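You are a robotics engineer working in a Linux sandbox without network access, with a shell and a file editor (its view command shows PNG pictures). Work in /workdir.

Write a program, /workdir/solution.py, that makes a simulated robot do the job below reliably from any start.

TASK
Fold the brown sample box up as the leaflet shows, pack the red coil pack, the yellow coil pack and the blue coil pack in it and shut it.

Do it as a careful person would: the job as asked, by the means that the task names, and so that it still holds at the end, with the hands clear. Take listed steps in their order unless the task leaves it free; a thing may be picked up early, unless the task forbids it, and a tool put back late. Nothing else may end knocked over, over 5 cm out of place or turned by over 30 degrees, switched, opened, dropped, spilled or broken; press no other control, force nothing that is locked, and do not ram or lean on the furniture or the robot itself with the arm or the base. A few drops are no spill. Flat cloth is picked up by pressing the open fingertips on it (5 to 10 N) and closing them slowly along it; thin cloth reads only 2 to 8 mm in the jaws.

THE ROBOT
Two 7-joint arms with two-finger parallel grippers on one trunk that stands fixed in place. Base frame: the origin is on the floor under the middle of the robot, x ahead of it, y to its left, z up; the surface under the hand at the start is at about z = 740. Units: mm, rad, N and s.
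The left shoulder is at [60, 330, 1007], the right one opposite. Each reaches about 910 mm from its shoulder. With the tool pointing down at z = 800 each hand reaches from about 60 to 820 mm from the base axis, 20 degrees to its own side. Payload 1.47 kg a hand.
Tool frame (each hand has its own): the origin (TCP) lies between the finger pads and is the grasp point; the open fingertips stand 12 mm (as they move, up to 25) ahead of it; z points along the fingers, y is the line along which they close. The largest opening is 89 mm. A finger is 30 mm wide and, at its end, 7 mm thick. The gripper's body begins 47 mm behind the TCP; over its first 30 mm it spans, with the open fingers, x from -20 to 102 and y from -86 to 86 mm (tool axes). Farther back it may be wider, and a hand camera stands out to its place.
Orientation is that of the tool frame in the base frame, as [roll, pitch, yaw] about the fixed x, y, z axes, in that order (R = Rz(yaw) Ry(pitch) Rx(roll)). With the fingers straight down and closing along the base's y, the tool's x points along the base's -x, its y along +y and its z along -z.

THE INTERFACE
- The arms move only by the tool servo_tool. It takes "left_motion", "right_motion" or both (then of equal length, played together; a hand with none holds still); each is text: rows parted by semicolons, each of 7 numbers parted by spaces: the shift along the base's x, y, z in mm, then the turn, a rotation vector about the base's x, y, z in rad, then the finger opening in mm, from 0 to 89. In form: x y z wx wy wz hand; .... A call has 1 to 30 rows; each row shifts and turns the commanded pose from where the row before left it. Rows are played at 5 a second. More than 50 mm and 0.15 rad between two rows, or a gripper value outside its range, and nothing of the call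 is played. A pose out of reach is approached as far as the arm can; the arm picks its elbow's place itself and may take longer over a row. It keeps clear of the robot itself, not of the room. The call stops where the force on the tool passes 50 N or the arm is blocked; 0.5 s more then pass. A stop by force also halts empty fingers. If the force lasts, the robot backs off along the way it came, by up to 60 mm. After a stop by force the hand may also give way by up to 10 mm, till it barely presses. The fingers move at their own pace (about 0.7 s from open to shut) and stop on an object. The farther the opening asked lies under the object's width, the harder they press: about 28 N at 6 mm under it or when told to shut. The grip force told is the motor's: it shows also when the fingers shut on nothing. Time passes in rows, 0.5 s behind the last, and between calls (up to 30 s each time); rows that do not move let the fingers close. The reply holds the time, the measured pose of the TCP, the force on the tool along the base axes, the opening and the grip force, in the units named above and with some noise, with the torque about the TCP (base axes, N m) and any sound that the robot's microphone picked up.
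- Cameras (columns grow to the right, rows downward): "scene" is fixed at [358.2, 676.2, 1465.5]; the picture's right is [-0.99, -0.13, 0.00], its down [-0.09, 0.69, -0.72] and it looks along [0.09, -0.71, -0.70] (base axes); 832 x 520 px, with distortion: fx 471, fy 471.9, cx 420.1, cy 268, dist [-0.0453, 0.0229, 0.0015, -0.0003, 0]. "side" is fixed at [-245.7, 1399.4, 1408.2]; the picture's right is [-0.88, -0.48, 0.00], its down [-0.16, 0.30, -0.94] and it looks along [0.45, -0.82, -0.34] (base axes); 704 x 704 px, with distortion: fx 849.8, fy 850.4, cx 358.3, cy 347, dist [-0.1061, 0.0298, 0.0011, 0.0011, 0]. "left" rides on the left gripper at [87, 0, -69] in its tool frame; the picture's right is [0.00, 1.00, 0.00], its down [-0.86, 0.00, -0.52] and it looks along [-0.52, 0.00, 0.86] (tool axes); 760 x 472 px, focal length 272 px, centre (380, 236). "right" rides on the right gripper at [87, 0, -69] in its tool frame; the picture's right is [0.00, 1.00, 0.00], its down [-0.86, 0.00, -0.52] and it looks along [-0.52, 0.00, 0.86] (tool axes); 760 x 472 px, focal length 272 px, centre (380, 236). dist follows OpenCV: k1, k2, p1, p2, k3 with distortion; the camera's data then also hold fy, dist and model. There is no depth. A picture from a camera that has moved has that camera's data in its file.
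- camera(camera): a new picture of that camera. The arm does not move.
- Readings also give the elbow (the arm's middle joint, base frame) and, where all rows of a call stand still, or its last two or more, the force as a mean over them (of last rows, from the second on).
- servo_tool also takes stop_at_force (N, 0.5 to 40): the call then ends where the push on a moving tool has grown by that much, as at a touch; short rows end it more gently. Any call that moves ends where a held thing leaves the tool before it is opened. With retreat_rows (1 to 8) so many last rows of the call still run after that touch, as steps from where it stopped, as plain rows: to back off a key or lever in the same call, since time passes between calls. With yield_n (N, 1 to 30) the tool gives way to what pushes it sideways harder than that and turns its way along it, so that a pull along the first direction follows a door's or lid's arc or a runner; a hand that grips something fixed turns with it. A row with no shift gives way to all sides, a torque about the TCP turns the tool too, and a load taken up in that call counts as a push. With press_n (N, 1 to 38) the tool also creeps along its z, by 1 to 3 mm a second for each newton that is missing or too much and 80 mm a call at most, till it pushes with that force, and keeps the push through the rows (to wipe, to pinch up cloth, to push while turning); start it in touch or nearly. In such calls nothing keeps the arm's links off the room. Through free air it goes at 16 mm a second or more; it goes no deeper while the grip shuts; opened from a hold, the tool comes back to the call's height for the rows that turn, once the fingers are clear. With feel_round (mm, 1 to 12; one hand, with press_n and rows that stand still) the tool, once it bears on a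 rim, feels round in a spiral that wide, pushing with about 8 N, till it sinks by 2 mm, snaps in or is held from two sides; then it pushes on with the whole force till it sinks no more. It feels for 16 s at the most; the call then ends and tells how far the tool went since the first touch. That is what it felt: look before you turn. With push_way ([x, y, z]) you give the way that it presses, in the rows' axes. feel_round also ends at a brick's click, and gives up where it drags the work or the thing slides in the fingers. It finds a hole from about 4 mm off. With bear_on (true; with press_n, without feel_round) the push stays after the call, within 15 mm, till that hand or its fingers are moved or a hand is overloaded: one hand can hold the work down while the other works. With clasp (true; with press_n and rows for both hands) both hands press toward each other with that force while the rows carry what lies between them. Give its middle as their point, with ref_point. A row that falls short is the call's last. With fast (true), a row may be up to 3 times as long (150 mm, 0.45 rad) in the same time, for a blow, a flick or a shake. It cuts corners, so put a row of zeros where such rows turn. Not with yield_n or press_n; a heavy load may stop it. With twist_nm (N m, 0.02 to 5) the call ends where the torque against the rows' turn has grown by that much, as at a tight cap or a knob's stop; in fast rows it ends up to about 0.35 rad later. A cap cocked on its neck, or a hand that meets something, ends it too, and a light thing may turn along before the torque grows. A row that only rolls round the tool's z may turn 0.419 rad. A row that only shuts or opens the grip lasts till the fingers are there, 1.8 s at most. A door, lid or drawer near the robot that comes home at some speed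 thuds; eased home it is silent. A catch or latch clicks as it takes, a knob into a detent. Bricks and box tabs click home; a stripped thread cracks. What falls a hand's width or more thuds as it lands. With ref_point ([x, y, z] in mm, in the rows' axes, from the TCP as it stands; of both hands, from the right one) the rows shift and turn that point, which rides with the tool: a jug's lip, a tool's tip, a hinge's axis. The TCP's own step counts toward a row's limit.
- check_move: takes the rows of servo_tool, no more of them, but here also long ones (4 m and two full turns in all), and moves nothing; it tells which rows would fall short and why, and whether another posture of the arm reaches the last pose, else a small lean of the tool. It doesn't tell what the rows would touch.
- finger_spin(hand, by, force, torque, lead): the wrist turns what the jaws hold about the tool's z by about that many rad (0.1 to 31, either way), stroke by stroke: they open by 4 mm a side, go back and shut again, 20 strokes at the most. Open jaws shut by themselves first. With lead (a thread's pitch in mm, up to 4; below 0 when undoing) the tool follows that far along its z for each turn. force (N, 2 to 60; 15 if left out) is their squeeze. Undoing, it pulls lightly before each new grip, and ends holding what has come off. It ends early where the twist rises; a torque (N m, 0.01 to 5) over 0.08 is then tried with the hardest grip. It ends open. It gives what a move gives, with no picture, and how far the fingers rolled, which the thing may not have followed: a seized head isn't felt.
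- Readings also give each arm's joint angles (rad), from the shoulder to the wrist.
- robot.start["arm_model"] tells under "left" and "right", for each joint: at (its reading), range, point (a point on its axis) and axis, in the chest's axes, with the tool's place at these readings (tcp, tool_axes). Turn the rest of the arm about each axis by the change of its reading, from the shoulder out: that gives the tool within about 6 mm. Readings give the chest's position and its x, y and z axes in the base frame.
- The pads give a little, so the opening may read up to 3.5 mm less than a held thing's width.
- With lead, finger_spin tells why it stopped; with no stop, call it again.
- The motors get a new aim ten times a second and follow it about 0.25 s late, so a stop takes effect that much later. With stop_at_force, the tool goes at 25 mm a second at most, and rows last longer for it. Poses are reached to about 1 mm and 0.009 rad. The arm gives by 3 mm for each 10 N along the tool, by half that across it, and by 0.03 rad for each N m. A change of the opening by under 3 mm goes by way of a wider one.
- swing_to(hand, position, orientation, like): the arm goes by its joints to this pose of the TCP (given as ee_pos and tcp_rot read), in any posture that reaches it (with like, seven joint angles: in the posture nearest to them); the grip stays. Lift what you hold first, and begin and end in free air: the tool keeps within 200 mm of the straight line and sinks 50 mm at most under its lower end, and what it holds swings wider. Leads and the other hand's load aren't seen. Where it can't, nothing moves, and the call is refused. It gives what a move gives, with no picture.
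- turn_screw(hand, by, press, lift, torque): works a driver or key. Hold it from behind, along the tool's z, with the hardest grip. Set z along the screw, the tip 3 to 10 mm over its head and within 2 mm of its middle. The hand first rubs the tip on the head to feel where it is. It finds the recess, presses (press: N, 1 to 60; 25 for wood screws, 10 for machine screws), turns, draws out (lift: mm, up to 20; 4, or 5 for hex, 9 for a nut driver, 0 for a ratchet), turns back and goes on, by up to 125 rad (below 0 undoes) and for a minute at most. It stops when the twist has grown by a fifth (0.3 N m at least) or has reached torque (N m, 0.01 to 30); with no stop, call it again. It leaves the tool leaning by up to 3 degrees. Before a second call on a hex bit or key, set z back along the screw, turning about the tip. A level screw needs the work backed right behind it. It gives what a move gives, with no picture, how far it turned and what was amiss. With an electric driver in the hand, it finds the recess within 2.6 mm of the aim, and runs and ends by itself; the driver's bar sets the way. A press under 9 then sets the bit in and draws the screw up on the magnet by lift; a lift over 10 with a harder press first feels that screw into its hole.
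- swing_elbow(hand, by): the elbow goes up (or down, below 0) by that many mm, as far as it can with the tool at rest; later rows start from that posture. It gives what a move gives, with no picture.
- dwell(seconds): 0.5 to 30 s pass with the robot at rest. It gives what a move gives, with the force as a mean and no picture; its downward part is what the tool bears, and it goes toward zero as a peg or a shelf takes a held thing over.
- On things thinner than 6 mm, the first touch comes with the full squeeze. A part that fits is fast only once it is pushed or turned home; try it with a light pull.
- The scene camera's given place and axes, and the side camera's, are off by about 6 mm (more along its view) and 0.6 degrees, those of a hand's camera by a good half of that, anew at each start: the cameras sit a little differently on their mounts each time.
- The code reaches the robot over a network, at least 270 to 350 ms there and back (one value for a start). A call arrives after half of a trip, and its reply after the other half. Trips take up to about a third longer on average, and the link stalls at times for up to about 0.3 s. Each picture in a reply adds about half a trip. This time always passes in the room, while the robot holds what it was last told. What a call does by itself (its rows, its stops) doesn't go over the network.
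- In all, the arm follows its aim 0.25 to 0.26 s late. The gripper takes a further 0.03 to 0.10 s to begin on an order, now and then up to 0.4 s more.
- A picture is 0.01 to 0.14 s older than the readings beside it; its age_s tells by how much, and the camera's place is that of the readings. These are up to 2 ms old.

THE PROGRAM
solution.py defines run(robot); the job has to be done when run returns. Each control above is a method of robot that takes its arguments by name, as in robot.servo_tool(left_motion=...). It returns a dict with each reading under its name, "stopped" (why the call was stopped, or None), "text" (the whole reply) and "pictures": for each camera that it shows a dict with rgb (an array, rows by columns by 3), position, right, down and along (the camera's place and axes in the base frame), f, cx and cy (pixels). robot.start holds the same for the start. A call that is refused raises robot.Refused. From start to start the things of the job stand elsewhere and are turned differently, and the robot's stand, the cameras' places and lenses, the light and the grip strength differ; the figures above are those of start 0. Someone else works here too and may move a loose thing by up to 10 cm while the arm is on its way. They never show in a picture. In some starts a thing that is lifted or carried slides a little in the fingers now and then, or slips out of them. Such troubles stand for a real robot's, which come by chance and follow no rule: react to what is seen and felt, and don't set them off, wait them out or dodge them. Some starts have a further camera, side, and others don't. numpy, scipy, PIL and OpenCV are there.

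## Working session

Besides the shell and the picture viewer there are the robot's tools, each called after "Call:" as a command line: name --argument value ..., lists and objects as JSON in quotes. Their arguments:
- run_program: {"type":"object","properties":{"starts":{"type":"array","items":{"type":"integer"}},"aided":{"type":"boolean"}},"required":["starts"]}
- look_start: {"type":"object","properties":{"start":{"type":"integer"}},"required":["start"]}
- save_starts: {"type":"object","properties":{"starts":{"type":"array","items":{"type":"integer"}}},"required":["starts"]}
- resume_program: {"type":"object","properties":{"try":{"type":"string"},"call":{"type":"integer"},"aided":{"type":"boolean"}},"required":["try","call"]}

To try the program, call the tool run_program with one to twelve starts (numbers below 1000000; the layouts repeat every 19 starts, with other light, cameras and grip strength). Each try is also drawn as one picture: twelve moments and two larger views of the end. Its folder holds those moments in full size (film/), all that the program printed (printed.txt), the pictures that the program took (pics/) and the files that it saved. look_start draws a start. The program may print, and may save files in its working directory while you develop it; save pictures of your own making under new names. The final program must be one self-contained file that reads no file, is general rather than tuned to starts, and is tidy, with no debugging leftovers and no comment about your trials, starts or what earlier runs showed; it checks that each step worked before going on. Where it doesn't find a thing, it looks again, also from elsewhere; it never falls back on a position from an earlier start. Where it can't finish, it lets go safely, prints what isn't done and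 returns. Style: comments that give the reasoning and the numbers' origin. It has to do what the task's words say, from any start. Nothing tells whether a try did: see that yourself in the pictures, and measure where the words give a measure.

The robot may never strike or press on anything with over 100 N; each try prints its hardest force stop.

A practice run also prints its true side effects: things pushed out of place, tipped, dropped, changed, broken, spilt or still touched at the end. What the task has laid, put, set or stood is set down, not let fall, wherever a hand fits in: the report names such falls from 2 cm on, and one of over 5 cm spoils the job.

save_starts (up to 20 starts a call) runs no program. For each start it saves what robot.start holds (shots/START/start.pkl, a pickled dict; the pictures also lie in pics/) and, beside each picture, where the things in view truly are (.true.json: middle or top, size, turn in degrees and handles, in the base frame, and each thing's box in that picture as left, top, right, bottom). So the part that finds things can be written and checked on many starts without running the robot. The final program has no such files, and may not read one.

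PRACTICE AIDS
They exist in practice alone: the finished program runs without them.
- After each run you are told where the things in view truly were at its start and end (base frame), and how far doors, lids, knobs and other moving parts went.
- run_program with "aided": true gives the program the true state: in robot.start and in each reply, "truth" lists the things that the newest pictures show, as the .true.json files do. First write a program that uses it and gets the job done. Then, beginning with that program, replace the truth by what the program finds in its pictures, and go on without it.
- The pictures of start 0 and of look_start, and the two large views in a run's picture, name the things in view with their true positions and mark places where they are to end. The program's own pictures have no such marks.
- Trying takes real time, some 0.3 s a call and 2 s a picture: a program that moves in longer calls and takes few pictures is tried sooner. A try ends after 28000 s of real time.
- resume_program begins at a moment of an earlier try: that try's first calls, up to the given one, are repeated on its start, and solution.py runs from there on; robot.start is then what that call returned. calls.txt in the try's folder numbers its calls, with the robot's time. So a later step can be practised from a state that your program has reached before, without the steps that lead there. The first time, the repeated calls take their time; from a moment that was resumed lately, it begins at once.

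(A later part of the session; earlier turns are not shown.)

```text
truly, at the end (base frame, mm): brown sample box middle [418.0, 126.0, 741.0], turned -1.0 degrees; red coil pack middle [417.0, 81.0, 754.0], turned 179.0 degrees; brown sample box inside top [418.0, 128.0, 743.0], turned -1.0 degrees; yellow coil pack middle [419.0, 132.0, 754.0], turned 179.0 degrees; blue coil pack middle [420.0, 184.0, 754.0], turned 179.0 degrees; brown sample box wall top middle [417.0, 38.0, 790.0], turned to 88.0 degrees (shut 90.0, open 0.0); brown sample box front wall middle [417.0, 34.0, 766.0], turned to 89.4 degrees (shut 90.0, open 0.0); brown sample box inner wall middle [417.0, 41.0, 766.0], turned to 91.1 degrees (shut 90.0, open 0.0); brown sample box lid flap middle [417.0, 45.0, 763.0], turned to 86.8 degrees (shut 90.0, open 0.0); brown sample box right front ear middle [474.0, 37.0, 766.0], turned to 89.6 degrees (shut 90.0, open 0.0); brown sample box left front ear middle [359.0, 39.0, 766.0], turned to 89.6 degrees (shut 90.0, open 0.0); brown sample box lid middle [418.0, 132.0, 786.0], turned to 93.2 degrees (shut 90.0, open 0.0); brown sample box right lid wing middle [501.0, 128.0, 767.0], turned to 87.8 degrees (shut 90.0, open 0.0); brown sample box right side middle [505.0, 125.0, 766.0], turned to 89.5 degrees (shut 90.0, open 0.0); brown sample box left lid wing middle [336.0, 131.0, 767.0], turned to 89.4 degrees (shut 90.0, open 0.0); brown sample box left side middle [331.0, 128.0, 766.0], turned to 89.5 degrees (shut 90.0, open 0.0)
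truly, parts that move: brown sample box right side turns from 90 (shut) to 0 (open) degrees: 0 at the start, 0 to 145.5 on the way, 89.5 at the end; brown sample box front wall turns from 90 (shut) to 0 (open) degrees: -0 at the start, -0.1 to 90.6 on the way, 89.4 at the end; brown sample box right front ear turns from 90 (shut) to 0 (open) degrees: -0 at the start, -25.9 to 137.5 on the way, 89.6 at the end; brown sample box back wall turns from 90 (shut) to 0 (open) degrees: -0 at the start, -0.1 to 90.5 on the way, 89 at the end; brown sample box wall top turns from 90 (shut) to 0 (open) degrees: -0 at the start, -0 to 97.7 on the way, 88 at the end; brown sample box right back ear turns from 90 (shut) to 0 (open) degrees: 0 at the start, -25.9 to 139.4 on the way, 89.5 at the end; brown sample box left side turns from 90 (shut) to 0 (open) degrees: 0 at the start, 0 to 157.9 on the way, 89.5 at the end; brown sample box inner wall turns from 90 (shut) to 0 (open) degrees: 0 at the start, 0 to 109.5 on the way, 91.1 at the end
The box is folded, packed and shut.

start 615: the program ran to its end; ended at 705 s after 351 calls; force stops 0; side effects: none; picture: runs/050_start615/film.png
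truly, at the start (base frame, mm): brown sample box middle [439.0, 64.0, 741.0], turned -12.0 degrees; red coil pack middle [600.0, -359.0, 757.0], turned -2.0 degrees; brown sample box inside top [439.0, 66.0, 743.0], turned -12.0 degrees; yellow coil pack middle [606.0, -293.0, 757.0], turned -7.0 degrees; blue coil pack middle [611.0, -228.0, 757.0], turned -3.0 degrees; brown sample box left side middle [330.0, 86.0, 741.0], turned to 0.0 degrees (shut 90.0, open 0.0); brown sample box front wall middle [415.0, -50.0, 741.0], turned to -0.0 degrees (shut 90.0, open 0.0); brown sample box left front ear middle [307.0, -29.0, 741.0], turned to -0.0 degrees (shut 90.0, open 0.0); brown sample box wall top middle [410.0, -76.0, 741.0], turned to -0.0 degrees (shut 90.0, open 0.0); brown sample box inner wall middle [404.0, -103.0, 741.0], turned to 0.0 degrees (shut 90.0, open 0.0); brown sample box back wall middle [462.0, 177.0, 741.0], turned to -0.0 degrees (shut 90.0, open 0.0); brown sample box left back ear middle [354.0, 199.0, 741.0], turned to 0.0 degrees (shut 90.0, open 0.0); brown sample box right side middle [547.0, 41.0, 741.0], turned to 0.0 degrees (shut 90.0, open 0.0); brown sample box right front ear middle [523.0, -74.0, 741.0], turned to -0.0 degrees (shut 90.0, open 0.0); box leaflet middle [694.0, 94.0, 873.0], turned -96.0 degrees; brown sample box right back ear middle [570.0, 154.0, 741.0], turned to 0.0 degrees (shut 90.0, open 0.0)
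truly, at the end (base frame, mm): brown sample box middle [384.0, 143.0, 741.0], turned -1.0 degrees; red coil pack middle [600.0, -359.0, 757.0], turned -2.0 degrees; brown sample box inside top [384.0, 145.0, 743.0], turned -1.0 degrees; yellow coil pack middle [606.0, -293.0, 757.0], turned -7.0 degrees; blue coil pack middle [611.0, -228.0, 757.0], turned -3.0 degrees; brown sample box lid flap middle [391.0, 476.0, 742.0], turned to 0.1 degrees (shut 90.0, open 0.0); brown sample box lid middle [389.0, 370.0, 742.0], turned to -0.3 degrees (shut 90.0, open 0.0); brown sample box wall top middle [381.0, 23.0, 783.0], turned to 43.4 degrees (shut 90.0, open 0.0); brown sample box inner wall middle [382.0, 46.0, 793.0], turned to 66.6 degrees (shut 90.0, open 0.0); brown sample box left lid wing middle [288.0, 375.0, 742.0], turned to -0.0 degrees (shut 90.0, open 0.0); brown sample box right lid wing middle [490.0, 371.0, 742.0], turned to -0.0 degrees (shut 90.0, open 0.0); brown sample box front wall middle [382.0, 37.0, 761.0], turned to 52.1 degrees (shut 90.0, open 0.0); sample board middle [606.0, -293.0, 743.0], turned -4.0 degrees; brown sample box right front ear middle [441.0, 51.0, 767.0], turned to 84.8 degrees (shut 90.0, open 0.0); brown sample box left front ear middle [323.0, 54.0, 767.0], turned to 85.4 degrees (shut 90.0, open 0.0); brown sample box left back ear middle [292.0, 260.0, 765.0], turned to -15.1 degrees (shut 90.0, open 0.0)
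truly, parts that move: brown sample box left side turns from 90 (shut) to 0 (open) degrees: 0 at the start, 0 to 148.2 on the way, 87.4 at the end; brown sample box front wall turns from 90 (shut) to 0 (open) degrees: -0 at the start, -0.1 to 90.9 on the way, 52.1 at the end; brown sample box left front ear turns from 90 (shut) to 0 (open) degrees: -0 at the start, -34.2 to 136.9 on the way, 85.4 at the end; brown sample box wall top turns from 90 (shut) to 0 (open) degrees: -0 at the start, -0 to 80.6 on the way, 43.4 at the end; brown sample box inner wall turns from 90 (shut) to 0 (open) degrees: 0 at the start, 0 to 112.9 on the way, 66.6 at the end; brown sample box back wall turns from 90 (shut) to 0 (open) degrees: -0 at the start, -0 to 1.4 on the way, 0.2 at the end; brown sample box left back ear turns from 90 (shut) to 0 (open) degrees: 0 at the start, -34.2 to 0.2 on the way, -15.1 at the end; brown sample box right side turns from 90 (shut) to 0 (open) degrees: 0 at the start, 0 to 146.8 on the way, 86.7 at the end
Could not fold the front wall up and roll it over: the rolled front wall springs open again.
Could not fold the front wall up and roll it over: the finger has slipped off the inner wall.
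Could not fold the front wall up and roll it over: the rolled front wall springs open again.
Could not fold the front wall up and roll it over: the rolled front wall springs open again.
Not done: fold the front wall up and roll it over; fold the back ears in; fold the back wall up; fold the wings and the flap; lay the tray down; pack the red coil pack; pack the yellow coil pack; pack the blue coil pack; swing the lid over; shut the box.

start 616: the program ran to its end; ended at 989 s after 494 calls; force stops 0; side effects: none; picture: runs/050_start616/film.png
truly, at the start (base frame, mm): brown sample box middle [465.0, 137.0, 741.0], turned -14.0 degrees; red coil pack middle [527.0, -228.0, 757.0], turned -111.0 degrees; brown sample box inside top [465.0, 138.0, 743.0], turned -14.0 degrees; yellow coil pack middle [588.0, -254.0, 757.0], turned -116.0 degrees; blue coil pack middle [649.0, -279.0, 757.0], turned -112.0 degrees; sample board middle [588.0, -254.0, 743.0], turned -113.0 degrees; brown sample box left side middle [357.0, 163.0, 741.0], turned to 0.0 degrees (shut 90.0, open 0.0); brown sample box back wall middle [492.0, 249.0, 741.0], turned to -0.0 degrees (shut 90.0, open 0.0); brown sample box left back ear middle [385.0, 275.0, 741.0], turned to 0.0 degrees (shut 90.0, open 0.0); brown sample box front wall middle [438.0, 24.0, 741.0], turned to -0.0 degrees (shut 90.0, open 0.0); brown sample box right side middle [573.0, 111.0, 741.0], turned to 0.0 degrees (shut 90.0, open 0.0); brown sample box left front ear middle [330.0, 48.0, 741.0], turned to -0.0 degrees (shut 90.0, open 0.0); brown sample box wall top middle [431.0, -3.0, 741.0], turned to -0.0 degrees (shut 90.0, open 0.0); brown sample box right back ear middle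 [599.0, 223.0, 741.0], turned to 0.0 degrees (shut 90.0, open 0.0); brown sample box inner wall middle [425.0, -29.0, 741.0], turned to 0.0 degrees (shut 90.0, open 0.0); brown sample box right front ear middle [545.0, -4.0, 741.0], turned to -0.0 degrees (shut 90.0, open 0.0)
truly, at the end (base frame, mm): brown sample box middle [416.0, 132.0, 741.0], turned -2.0 degrees; red coil pack middle [417.0, 87.0, 754.0], turned -2.0 degrees; brown sample box inside top [416.0, 134.0, 743.0], turned -2.0 degrees; yellow coil pack middle [417.0, 137.0, 754.0], turned -1.0 degrees; blue coil pack middle [419.0, 193.0, 754.0], turned -1.0 degrees; brown sample box wall top middle [414.0, 44.0, 790.0], turned to 87.3 degrees (shut 90.0, open 0.0); brown sample box front wall middle [414.0, 40.0, 766.0], turned to 89.4 degrees (shut 90.0, open 0.0); brown sample box inner wall middle [414.0, 47.0, 766.0], turned to 91.9 degrees (shut 90.0, open 0.0); brown sample box lid flap middle [414.0, 51.0, 763.0], turned to 87.1 degrees (shut 90.0, open 0.0); brown sample box right front ear middle [471.0, 42.0, 766.0], turned to 89.6 degrees (shut 90.0, open 0.0); brown sample box left front ear middle [356.0, 45.0, 766.0], turned to 89.6 degrees (shut 90.0, open 0.0); brown sample box lid middle [416.0, 138.0, 786.0], turned to 92.9 degrees (shut 90.0, open 0.0); brown sample box right lid wing middle [499.0, 133.0, 767.0], turned to 87.8 degrees (shut 90.0, open 0.0); brown sample box left lid wing middle [333.0, 138.0, 767.0], turned to 87.8 degrees (shut 90.0, open 0.0); brown sample box right side middle [503.0, 130.0, 766.0], turned to 89.5 degrees (shut 90.0, open 0.0); brown sample box left side middle [329.0, 135.0, 766.0], turned to 89.5 degrees (shut 90.0, open 0.0)
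truly, parts that move: brown sample box left side turns from 90 (shut) to 0 (open) degrees: 0 at the start, 0 to 156.5 on the way, 89.5 at the end; brown sample box back wall turns from 90 (shut) to 0 (open) degrees: -0 at the start, -0.1 to 90.5 on the way, 89.3 at the end; brown sample box left back ear turns from 90 (shut) to 0 (open) degrees: 0 at the start, -64.4 to 136.2 on the way, 89.6 at the end; brown sample box front wall turns from 90 (shut) to 0 (open) degrees: -0 at the start, -0.1 to 90.7 on the way, 89.4 at the end; brown sample box right side turns from 90 (shut) to 0 (open) degrees: 0 at the start, 0 to 146.6 on the way, 89.5 at the end; brown sample box left front ear turns from 90 (shut) to 0 (open) degrees: -0 at the start, -64.5 to 142.2 on the way, 89.6 at the end; brown sample box wall top turns from 90 (shut) to 0 (open) degrees: -0 at the start, -0 to 98.1 on the way, 87.3 at the end; brown sample box right back ear turns from 90 (shut) to 0 (open) degrees: 0 at the start, -27.9 to 137.4 on the way, 89.6 at the end
The box is folded, packed and shut.

start 617: the program ran to its end; ended at 1029 s after 483 calls; force stops 0; side effects: none; picture: runs/050_start617/film.png
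truly, at the start (base frame, mm): brown sample box middle [468.0, 164.0, 741.0], turned 15.0 degrees; red coil pack middle [562.0, -100.0, 757.0], turned -143.0 degrees; brown sample box inside top [467.0, 166.0, 743.0], turned 15.0 degrees; yellow coil pack middle [600.0, -154.0, 757.0], turned -148.0 degrees; blue coil pack middle [638.0, -208.0, 757.0], turned -144.0 degrees; brown sample box back wall middle [439.0, 276.0, 741.0], turned to -0.0 degrees (shut 90.0, open 0.0); brown sample box inner wall middle [510.0, -1.0, 741.0], turned to 0.0 degrees (shut 90.0, open 0.0); brown sample box left back ear middle [332.0, 248.0, 741.0], turned to 0.0 degrees (shut 90.0, open 0.0); sample board middle [600.0, -154.0, 743.0], turned -145.0 degrees; brown sample box right back ear middle [546.0, 303.0, 741.0], turned to 0.0 degrees (shut 90.0, open 0.0); brown sample box left front ear middle [390.0, 23.0, 741.0], turned to -0.0 degrees (shut 90.0, open 0.0); brown sample box left side middle [361.0, 136.0, 741.0], turned to 0.0 degrees (shut 90.0, open 0.0); brown sample box wall top middle [504.0, 25.0, 741.0], turned to -0.0 degrees (shut 90.0, open 0.0); brown sample box right side middle [575.0, 192.0, 741.0], turned to 0.0 degrees (shut 90.0, open 0.0); brown sample box lid middle [411.0, 383.0, 741.0], turned to 0.0 degrees (shut 90.0, open 0.0); brown sample box front wall middle [497.0, 52.0, 741.0], turned to -0.0 degrees (shut 90.0, open 0.0)
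truly, at the end (base frame, mm): brown sample box middle [457.0, 155.0, 741.0], turned -5.0 degrees; red coil pack middle [455.0, 110.0, 754.0], turned 175.0 degrees; brown sample box inside top [457.0, 157.0, 743.0], turned -5.0 degrees; yellow coil pack middle [459.0, 157.0, 754.0], turned 175.0 degrees; blue coil pack middle [461.0, 212.0, 754.0], turned -5.0 degrees; brown sample box wall top middle [449.0, 67.0, 790.0], turned to 88.9 degrees (shut 90.0, open 0.0); brown sample box front wall middle [449.0, 64.0, 766.0], turned to 89.4 degrees (shut 90.0, open 0.0); brown sample box inner wall middle [450.0, 71.0, 766.0], turned to 90.2 degrees (shut 90.0, open 0.0); brown sample box lid flap middle [450.0, 74.0, 763.0], turned to 87.1 degrees (shut 90.0, open 0.0); brown sample box left front ear middle [392.0, 72.0, 766.0], turned to 89.6 degrees (shut 90.0, open 0.0); brown sample box right front ear middle [507.0, 62.0, 766.0], turned to 89.6 degrees (shut 90.0, open 0.0); brown sample box lid middle [458.0, 161.0, 786.0], turned to 93.0 degrees (shut 90.0, open 0.0); brown sample box left lid wing middle [375.0, 166.0, 767.0], turned to 87.8 degrees (shut 90.0, open 0.0); brown sample box left side middle [371.0, 163.0, 766.0], turned to 89.5 degrees (shut 90.0, open 0.0); brown sample box right lid wing middle [540.0, 151.0, 767.0], turned to 87.8 degrees (shut 90.0, open 0.0); brown sample box right side middle [544.0, 147.0, 766.0], turned to 89.5 degrees (shut 90.0, open 0.0)
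truly, parts that move: brown sample box back wall turns from 90 (shut) to 0 (open) degrees: -0 at the start, -0.1 to 90.5 on the way, 89.2 at the end; brown sample box inner wall turns from 90 (shut) to 0 (open) degrees: 0 at the start, 0 to 98.9 on the way, 90.2 at the end; brown sample box left back ear turns from 90 (shut) to 0 (open) degrees: 0 at the start, -52.1 to 137 on the way, 89.5 at the end; brown sample box right back ear turns from 90 (shut) to 0 (open) degrees: 0 at the start, -27.6 to 136.7 on the way, 89.5 at the end; brown sample box left front ear turns from 90 (shut) to 0 (open) degrees: -0 at the start, -52.2 to 139.4 on the way, 89.6 at the end; brown sample box left side turns from 90 (shut) to 0 (open) degrees: 0 at the start, 0 to 152.8 on the way, 89.5 at the end; brown sample box wall top turns from 90 (shut) to 0 (open) degrees: -0 at the start, -0 to 97.5 on the way, 88.9 at the end; brown sample box right side turns from 90 (shut) to 0 (open) degrees: 0 at the start, 0 to 146.1 on the way, 89.5 at the end
The box is folded, packed and shut.

start 618: the program ran to its end; ended at 1026 s after 478 calls; force stops 0; side effects: none; picture: runs/050_start618/film.png
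truly, at the start (base frame, mm): brown sample box middle [550.0, 43.0, 741.0], turned 29.0 degrees; red coil pack middle [444.0, -302.0, 757.0], turned -13.0 degrees; brown sample box inside top [549.0, 44.0, 743.0], turned 29.0 degrees; yellow coil pack middle [461.0, -239.0, 757.0], turned -18.0 degrees; blue coil pack middle [478.0, -175.0, 757.0], turned -14.0 degrees; sample board middle [461.0, -239.0, 743.0], turned -15.0 degrees; brown sample box back wall middle [493.0, 143.0, 741.0], turned to -0.0 degrees (shut 90.0, open 0.0); brown sample box left back ear middle [397.0, 89.0, 741.0], turned to 0.0 degrees (shut 90.0, open 0.0); brown sample box lid middle [439.0, 240.0, 741.0], turned to 0.0 degrees (shut 90.0, open 0.0); brown sample box left lid wing middle [350.0, 193.0, 741.0], turned to 0.0 degrees (shut 90.0, open 0.0); brown sample box left front ear middle [511.0, -114.0, 741.0], turned to -0.0 degrees (shut 90.0, open 0.0); brown sample box inner wall middle [633.0, -106.0, 741.0], turned to 0.0 degrees (shut 90.0, open 0.0); brown sample box left side middle [454.0, -12.0, 741.0], turned to 0.0 degrees (shut 90.0, open 0.0); brown sample box right back ear middle [590.0, 197.0, 741.0], turned to 0.0 degrees (shut 90.0, open 0.0); brown sample box wall top middle [620.0, -82.0, 741.0], turned to -0.0 degrees (shut 90.0, open 0.0); brown sample box right lid wing middle [526.0, 292.0, 741.0], turned to 0.0 degrees (shut 90.0, open 0.0)
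truly, at the end (base frame, mm): brown sample box middle [465.0, 128.0, 741.0], turned -2.0 degrees; red coil pack middle [464.0, 82.0, 754.0], turned -2.0 degrees; brown sample box inside top [465.0, 130.0, 743.0], turned -2.0 degrees; yellow coil pack middle [467.0, 136.0, 754.0], turned -2.0 degrees; blue coil pack middle [468.0, 188.0, 754.0], turned -2.0 degrees; brown sample box wall top middle [462.0, 40.0, 790.0], turned to 87.2 degrees (shut 90.0, open 0.0); brown sample box front wall middle [462.0, 37.0, 766.0], turned to 89.4 degrees (shut 90.0, open 0.0); brown sample box inner wall middle [462.0, 44.0, 766.0], turned to 92.0 degrees (shut 90.0, open 0.0); brown sample box lid flap middle [462.0, 48.0, 763.0], turned to 85.7 degrees (shut 90.0, open 0.0); brown sample box left front ear middle [405.0, 42.0, 766.0], turned to 89.6 degrees (shut 90.0, open 0.0); brown sample box right front ear middle [520.0, 38.0, 766.0], turned to 89.6 degrees (shut 90.0, open 0.0); brown sample box lid middle [465.0, 135.0, 786.0], turned to 94.1 degrees (shut 90.0, open 0.0); brown sample box left side middle [379.0, 131.0, 766.0], turned to 89.7 degrees (shut 90.0, open 0.0); brown sample box right side middle [552.0, 125.0, 766.0], turned to 89.6 degrees (shut 90.0, open 0.0); brown sample box left lid wing middle [383.0, 135.0, 767.0], turned to 87.8 degrees (shut 90.0, open 0.0); brown sample box right lid wing middle [548.0, 130.0, 767.0], turned to 87.8 degrees (shut 90.0, open 0.0)
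truly, parts that move: brown sample box back wall turns from 90 (shut) to 0 (open) degrees: -0 at the start, -0.1 to 90.5 on the way, 88.1 at the end; brown sample box left back ear turns from 90 (shut) to 0 (open) degrees: 0 at the start, -58.1 to 140.3 on the way, 89.5 at the end; brown sample box lid turns from 90 (shut) to 0 (open) degrees: 0 at the start, -1.4 to 94.3 on the way, 94.1 at the end; brown sample box left lid wing turns from 90 (shut) to 0 (open) degrees: 0 at the start, 0 to 148.2 on the way, 87.8 at the end; brown sample box left front ear turns from 90 (shut) to 0 (open) degrees: -0 at the start, -58.1 to 139.1 on the way, 89.6 at the end; brown sample box inner wall turns from 90 (shut) to 0 (open) degrees: 0 at the start, 0 to 109.1 on the way, 92 at the end; brown sample box left side turns from 90 (shut) to 0 (open) degrees: 0 at the start, 0 to 154.5 on the way, 89.7 at the end; brown sample box right back ear turns from 90 (shut) to 0 (open) degrees: 0 at the start, -23.4 to 138.1 on the way, 89.8 at the end
The box is folded, packed and shut.

start 619: the program ran to its end; ended at 1111 s after 537 calls; force stops 0; side effects: none; picture: runs/050_start619/film.png
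truly, at the start (base frame, mm): brown sample box middle [488.0, 240.0, 741.0], turned 33.0 degrees; red coil pack middle [402.0, -134.0, 757.0], turned -123.0 degrees; brown sample box inside top [487.0, 242.0, 743.0], turned 33.0 degrees; yellow coil pack middle [456.0, -172.0, 757.0], turned -128.0 degrees; blue coil pack middle [510.0, -210.0, 757.0], turned -124.0 degrees; sample board middle [456.0, -172.0, 743.0], turned -125.0 degrees; brown sample box left side middle [395.0, 180.0, 741.0], turned to 0.0 degrees (shut 90.0, open 0.0); brown sample box left front ear middle [458.0, 82.0, 741.0], turned to -0.0 degrees (shut 90.0, open 0.0); brown sample box front wall middle [551.0, 143.0, 741.0], turned to -0.0 degrees (shut 90.0, open 0.0); brown sample box left back ear middle [333.0, 277.0, 741.0], turned to 0.0 degrees (shut 90.0, open 0.0); brown sample box wall top middle [565.0, 120.0, 741.0], turned to -0.0 degrees (shut 90.0, open 0.0); brown sample box back wall middle [425.0, 338.0, 741.0], turned to -0.0 degrees (shut 90.0, open 0.0); brown sample box inner wall middle [580.0, 97.0, 741.0], turned to 0.0 degrees (shut 90.0, open 0.0); brown sample box right side middle [581.0, 300.0, 741.0], turned to 0.0 degrees (shut 90.0, open 0.0); brown sample box right front ear middle [644.0, 201.0, 741.0], turned to -0.0 degrees (shut 90.0, open 0.0); brown sample box right back ear middle [519.0, 397.0, 741.0], turned to 0.0 degrees (shut 90.0, open 0.0)
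truly, at the end (base frame, mm): brown sample box middle [417.0, 159.0, 741.0], turned -2.0 degrees; red coil pack middle [415.0, 116.0, 754.0], turned -2.0 degrees; brown sample box inside top [417.0, 160.0, 743.0], turned -2.0 degrees; yellow coil pack middle [420.0, 165.0, 754.0], turned -1.0 degrees; blue coil pack middle [417.0, 220.0, 754.0], turned -2.0 degrees; brown sample box wall top middle [413.0, 70.0, 790.0], turned to 87.2 degrees (shut 90.0, open 0.0); brown sample box front wall middle [413.0, 67.0, 766.0], turned to 89.4 degrees (shut 90.0, open 0.0); brown sample box inner wall middle [414.0, 74.0, 766.0], turned to 91.9 degrees (shut 90.0, open 0.0); brown sample box lid flap middle [414.0, 78.0, 763.0], turned to 85.9 degrees (shut 90.0, open 0.0); brown sample box left front ear middle [356.0, 72.0, 766.0], turned to 89.6 degrees (shut 90.0, open 0.0); brown sample box right front ear middle [471.0, 68.0, 766.0], turned to 89.6 degrees (shut 90.0, open 0.0); brown sample box lid middle [417.0, 165.0, 786.0], turned to 94.0 degrees (shut 90.0, open 0.0); brown sample box left lid wing middle [335.0, 166.0, 767.0], turned to 89.9 degrees (shut 90.0, open 0.0); brown sample box left side middle [330.0, 162.0, 766.0], turned to 90.0 degrees (shut 90.0, open 0.0); brown sample box right side middle [503.0, 156.0, 766.0], turned to 89.5 degrees (shut 90.0, open 0.0); brown sample box right lid wing middle [499.0, 160.0, 767.0], turned to 87.8 degrees (shut 90.0, open 0.0)
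truly, parts that move: brown sample box left side turns from 90 (shut) to 0 (open) degrees: 0 at the start, 0 to 153.5 on the way, 90 at the end; brown sample box left front ear turns from 90 (shut) to 0 (open) degrees: -0 at the start, -54.6 to 139.5 on the way, 89.6 at the end; brown sample box front wall turns from 90 (shut) to 0 (open) degrees: -0 at the start, -0.1 to 90.9 on the way, 89.4 at the end; brown sample box left back ear turns from 90 (shut) to 0 (open) degrees: 0 at the start, -54.6 to 138.5 on the way, 89.5 at the end; brown sample box wall top turns from 90 (shut) to 0 (open) degrees: -0 at the start, -0 to 97.1 on the way, 87.2 at the end; brown sample box back wall turns from 90 (shut) to 0 (open) degrees: -0 at the start, -0.1 to 90.5 on the way, 88.2 at the end; brown sample box inner wall turns from 90 (shut) to 0 (open) degrees: 0 at the start, 0 to 109.4 on the way, 91.9 at the end; brown sample box right side turns from 90 (shut) to 0 (open) degrees: 0 at the start, 0 to 146.7 on the way, 89.5 at the end
Could not fold the front wall up and roll it over: the finger has slipped off the inner wall.
The box is folded, packed and shut.

start 620: the program ran to its end; ended at 1006 s after 480 calls; force stops 0; side effects: none; picture: runs/050_start620/film.png
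truly, at the start (base frame, mm): brown sample box middle [354.0, 6.0, 741.0], turned 9.0 degrees; red coil pack middle [447.0, -305.0, 757.0], turned 90.0 degrees; brown sample box inside top [354.0, 8.0, 743.0], turned 9.0 degrees; yellow coil pack middle [381.0, -302.0, 757.0], turned 85.0 degrees; blue coil pack middle [315.0, -299.0, 757.0], turned 89.0 degrees; brown sample box right side middle [463.0, 24.0, 741.0], turned to 0.0 degrees (shut 90.0, open 0.0); brown sample box right front ear middle [481.0, -92.0, 741.0], turned to -0.0 degrees (shut 90.0, open 0.0); brown sample box front wall middle [372.0, -108.0, 741.0], turned to -0.0 degrees (shut 90.0, open 0.0); brown sample box right back ear middle [445.0, 137.0, 741.0], turned to 0.0 degrees (shut 90.0, open 0.0); brown sample box wall top middle [376.0, -135.0, 741.0], turned to -0.0 degrees (shut 90.0, open 0.0); brown sample box inner wall middle [380.0, -162.0, 741.0], turned to 0.0 degrees (shut 90.0, open 0.0); sample board middle [381.0, -302.0, 743.0], turned 88.0 degrees; brown sample box back wall middle [336.0, 121.0, 741.0], turned to -0.0 degrees (shut 90.0, open 0.0); box leaflet middle [663.0, 198.0, 873.0], turned -98.0 degrees; brown sample box left side middle [245.0, -11.0, 741.0], turned to 0.0 degrees (shut 90.0, open 0.0); brown sample box left front ear middle [263.0, -127.0, 741.0], turned to -0.0 degrees (shut 90.0, open 0.0)
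truly, at the end (base frame, mm): brown sample box middle [357.0, 206.0, 741.0], turned -1.0 degrees; red coil pack middle [359.0, 160.0, 754.0], turned 180.0 degrees; brown sample box inside top [357.0, 207.0, 743.0], turned -1.0 degrees; yellow coil pack middle [357.0, 212.0, 754.0], turned 178.0 degrees; blue coil pack middle [359.0, 265.0, 754.0], turned 179.0 degrees; brown sample box wall top middle [356.0, 117.0, 790.0], turned to 87.0 degrees (shut 90.0, open 0.0); brown sample box front wall middle [356.0, 114.0, 766.0], turned to 89.4 degrees (shut 90.0, open 0.0); brown sample box inner wall middle [356.0, 121.0, 766.0], turned to 92.1 degrees (shut 90.0, open 0.0); brown sample box lid flap middle [356.0, 125.0, 763.0], turned to 85.0 degrees (shut 90.0, open 0.0); brown sample box left front ear middle [299.0, 118.0, 765.0], turned to 89.6 degrees (shut 90.0, open 0.0); brown sample box right front ear middle [414.0, 116.0, 766.0], turned to 89.6 degrees (shut 90.0, open 0.0); brown sample box lid middle [358.0, 213.0, 786.0], turned to 94.7 degrees (shut 90.0, open 0.0); brown sample box left side middle [271.0, 207.0, 766.0], turned to 91.1 degrees (shut 90.0, open 0.0); brown sample box left lid wing middle [275.0, 211.0, 767.0], turned to 88.1 degrees (shut 90.0, open 0.0); brown sample box right side middle [444.0, 204.0, 766.0], turned to 89.6 degrees (shut 90.0, open 0.0); brown sample box right lid wing middle [440.0, 209.0, 767.0], turned to 87.8 degrees (shut 90.0, open 0.0)
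truly, parts that move: brown sample box right side turns from 90 (shut) to 0 (open) degrees: 0 at the start, 0 to 145.4 on the way, 89.6 at the end; brown sample box right front ear turns from 90 (shut) to 0 (open) degrees: -0 at the start, -25.8 to 139.2 on the way, 89.6 at the end; brown sample box front wall turns from 90 (shut) to 0 (open) degrees: -0 at the start, -0.1 to 90.7 on the way, 89.4 at the end; brown sample box right back ear turns from 90 (shut) to 0 (open) degrees: 0 at the start, -25.8 to 138.4 on the way, 89.4 at the end; brown sample box wall top turns from 90 (shut) to 0 (open) degrees: -0 at the start, -0 to 98 on the way, 87 at the end; brown sample box inner wall turns from 90 (shut) to 0 (open) degrees: 0 at the start, 0 to 109 on the way, 92.1 at the end; brown sample box back wall turns from 90 (shut) to 0 (open) degrees: -0 at the start, -0.2 to 90.5 on the way, 87.5 at the end; brown sample box left side turns from 90 (shut) to 0 (open) degrees: 0 at the start, 0 to 154.7 on the way, 91.1 at the end
The box is folded, packed and shut.
```

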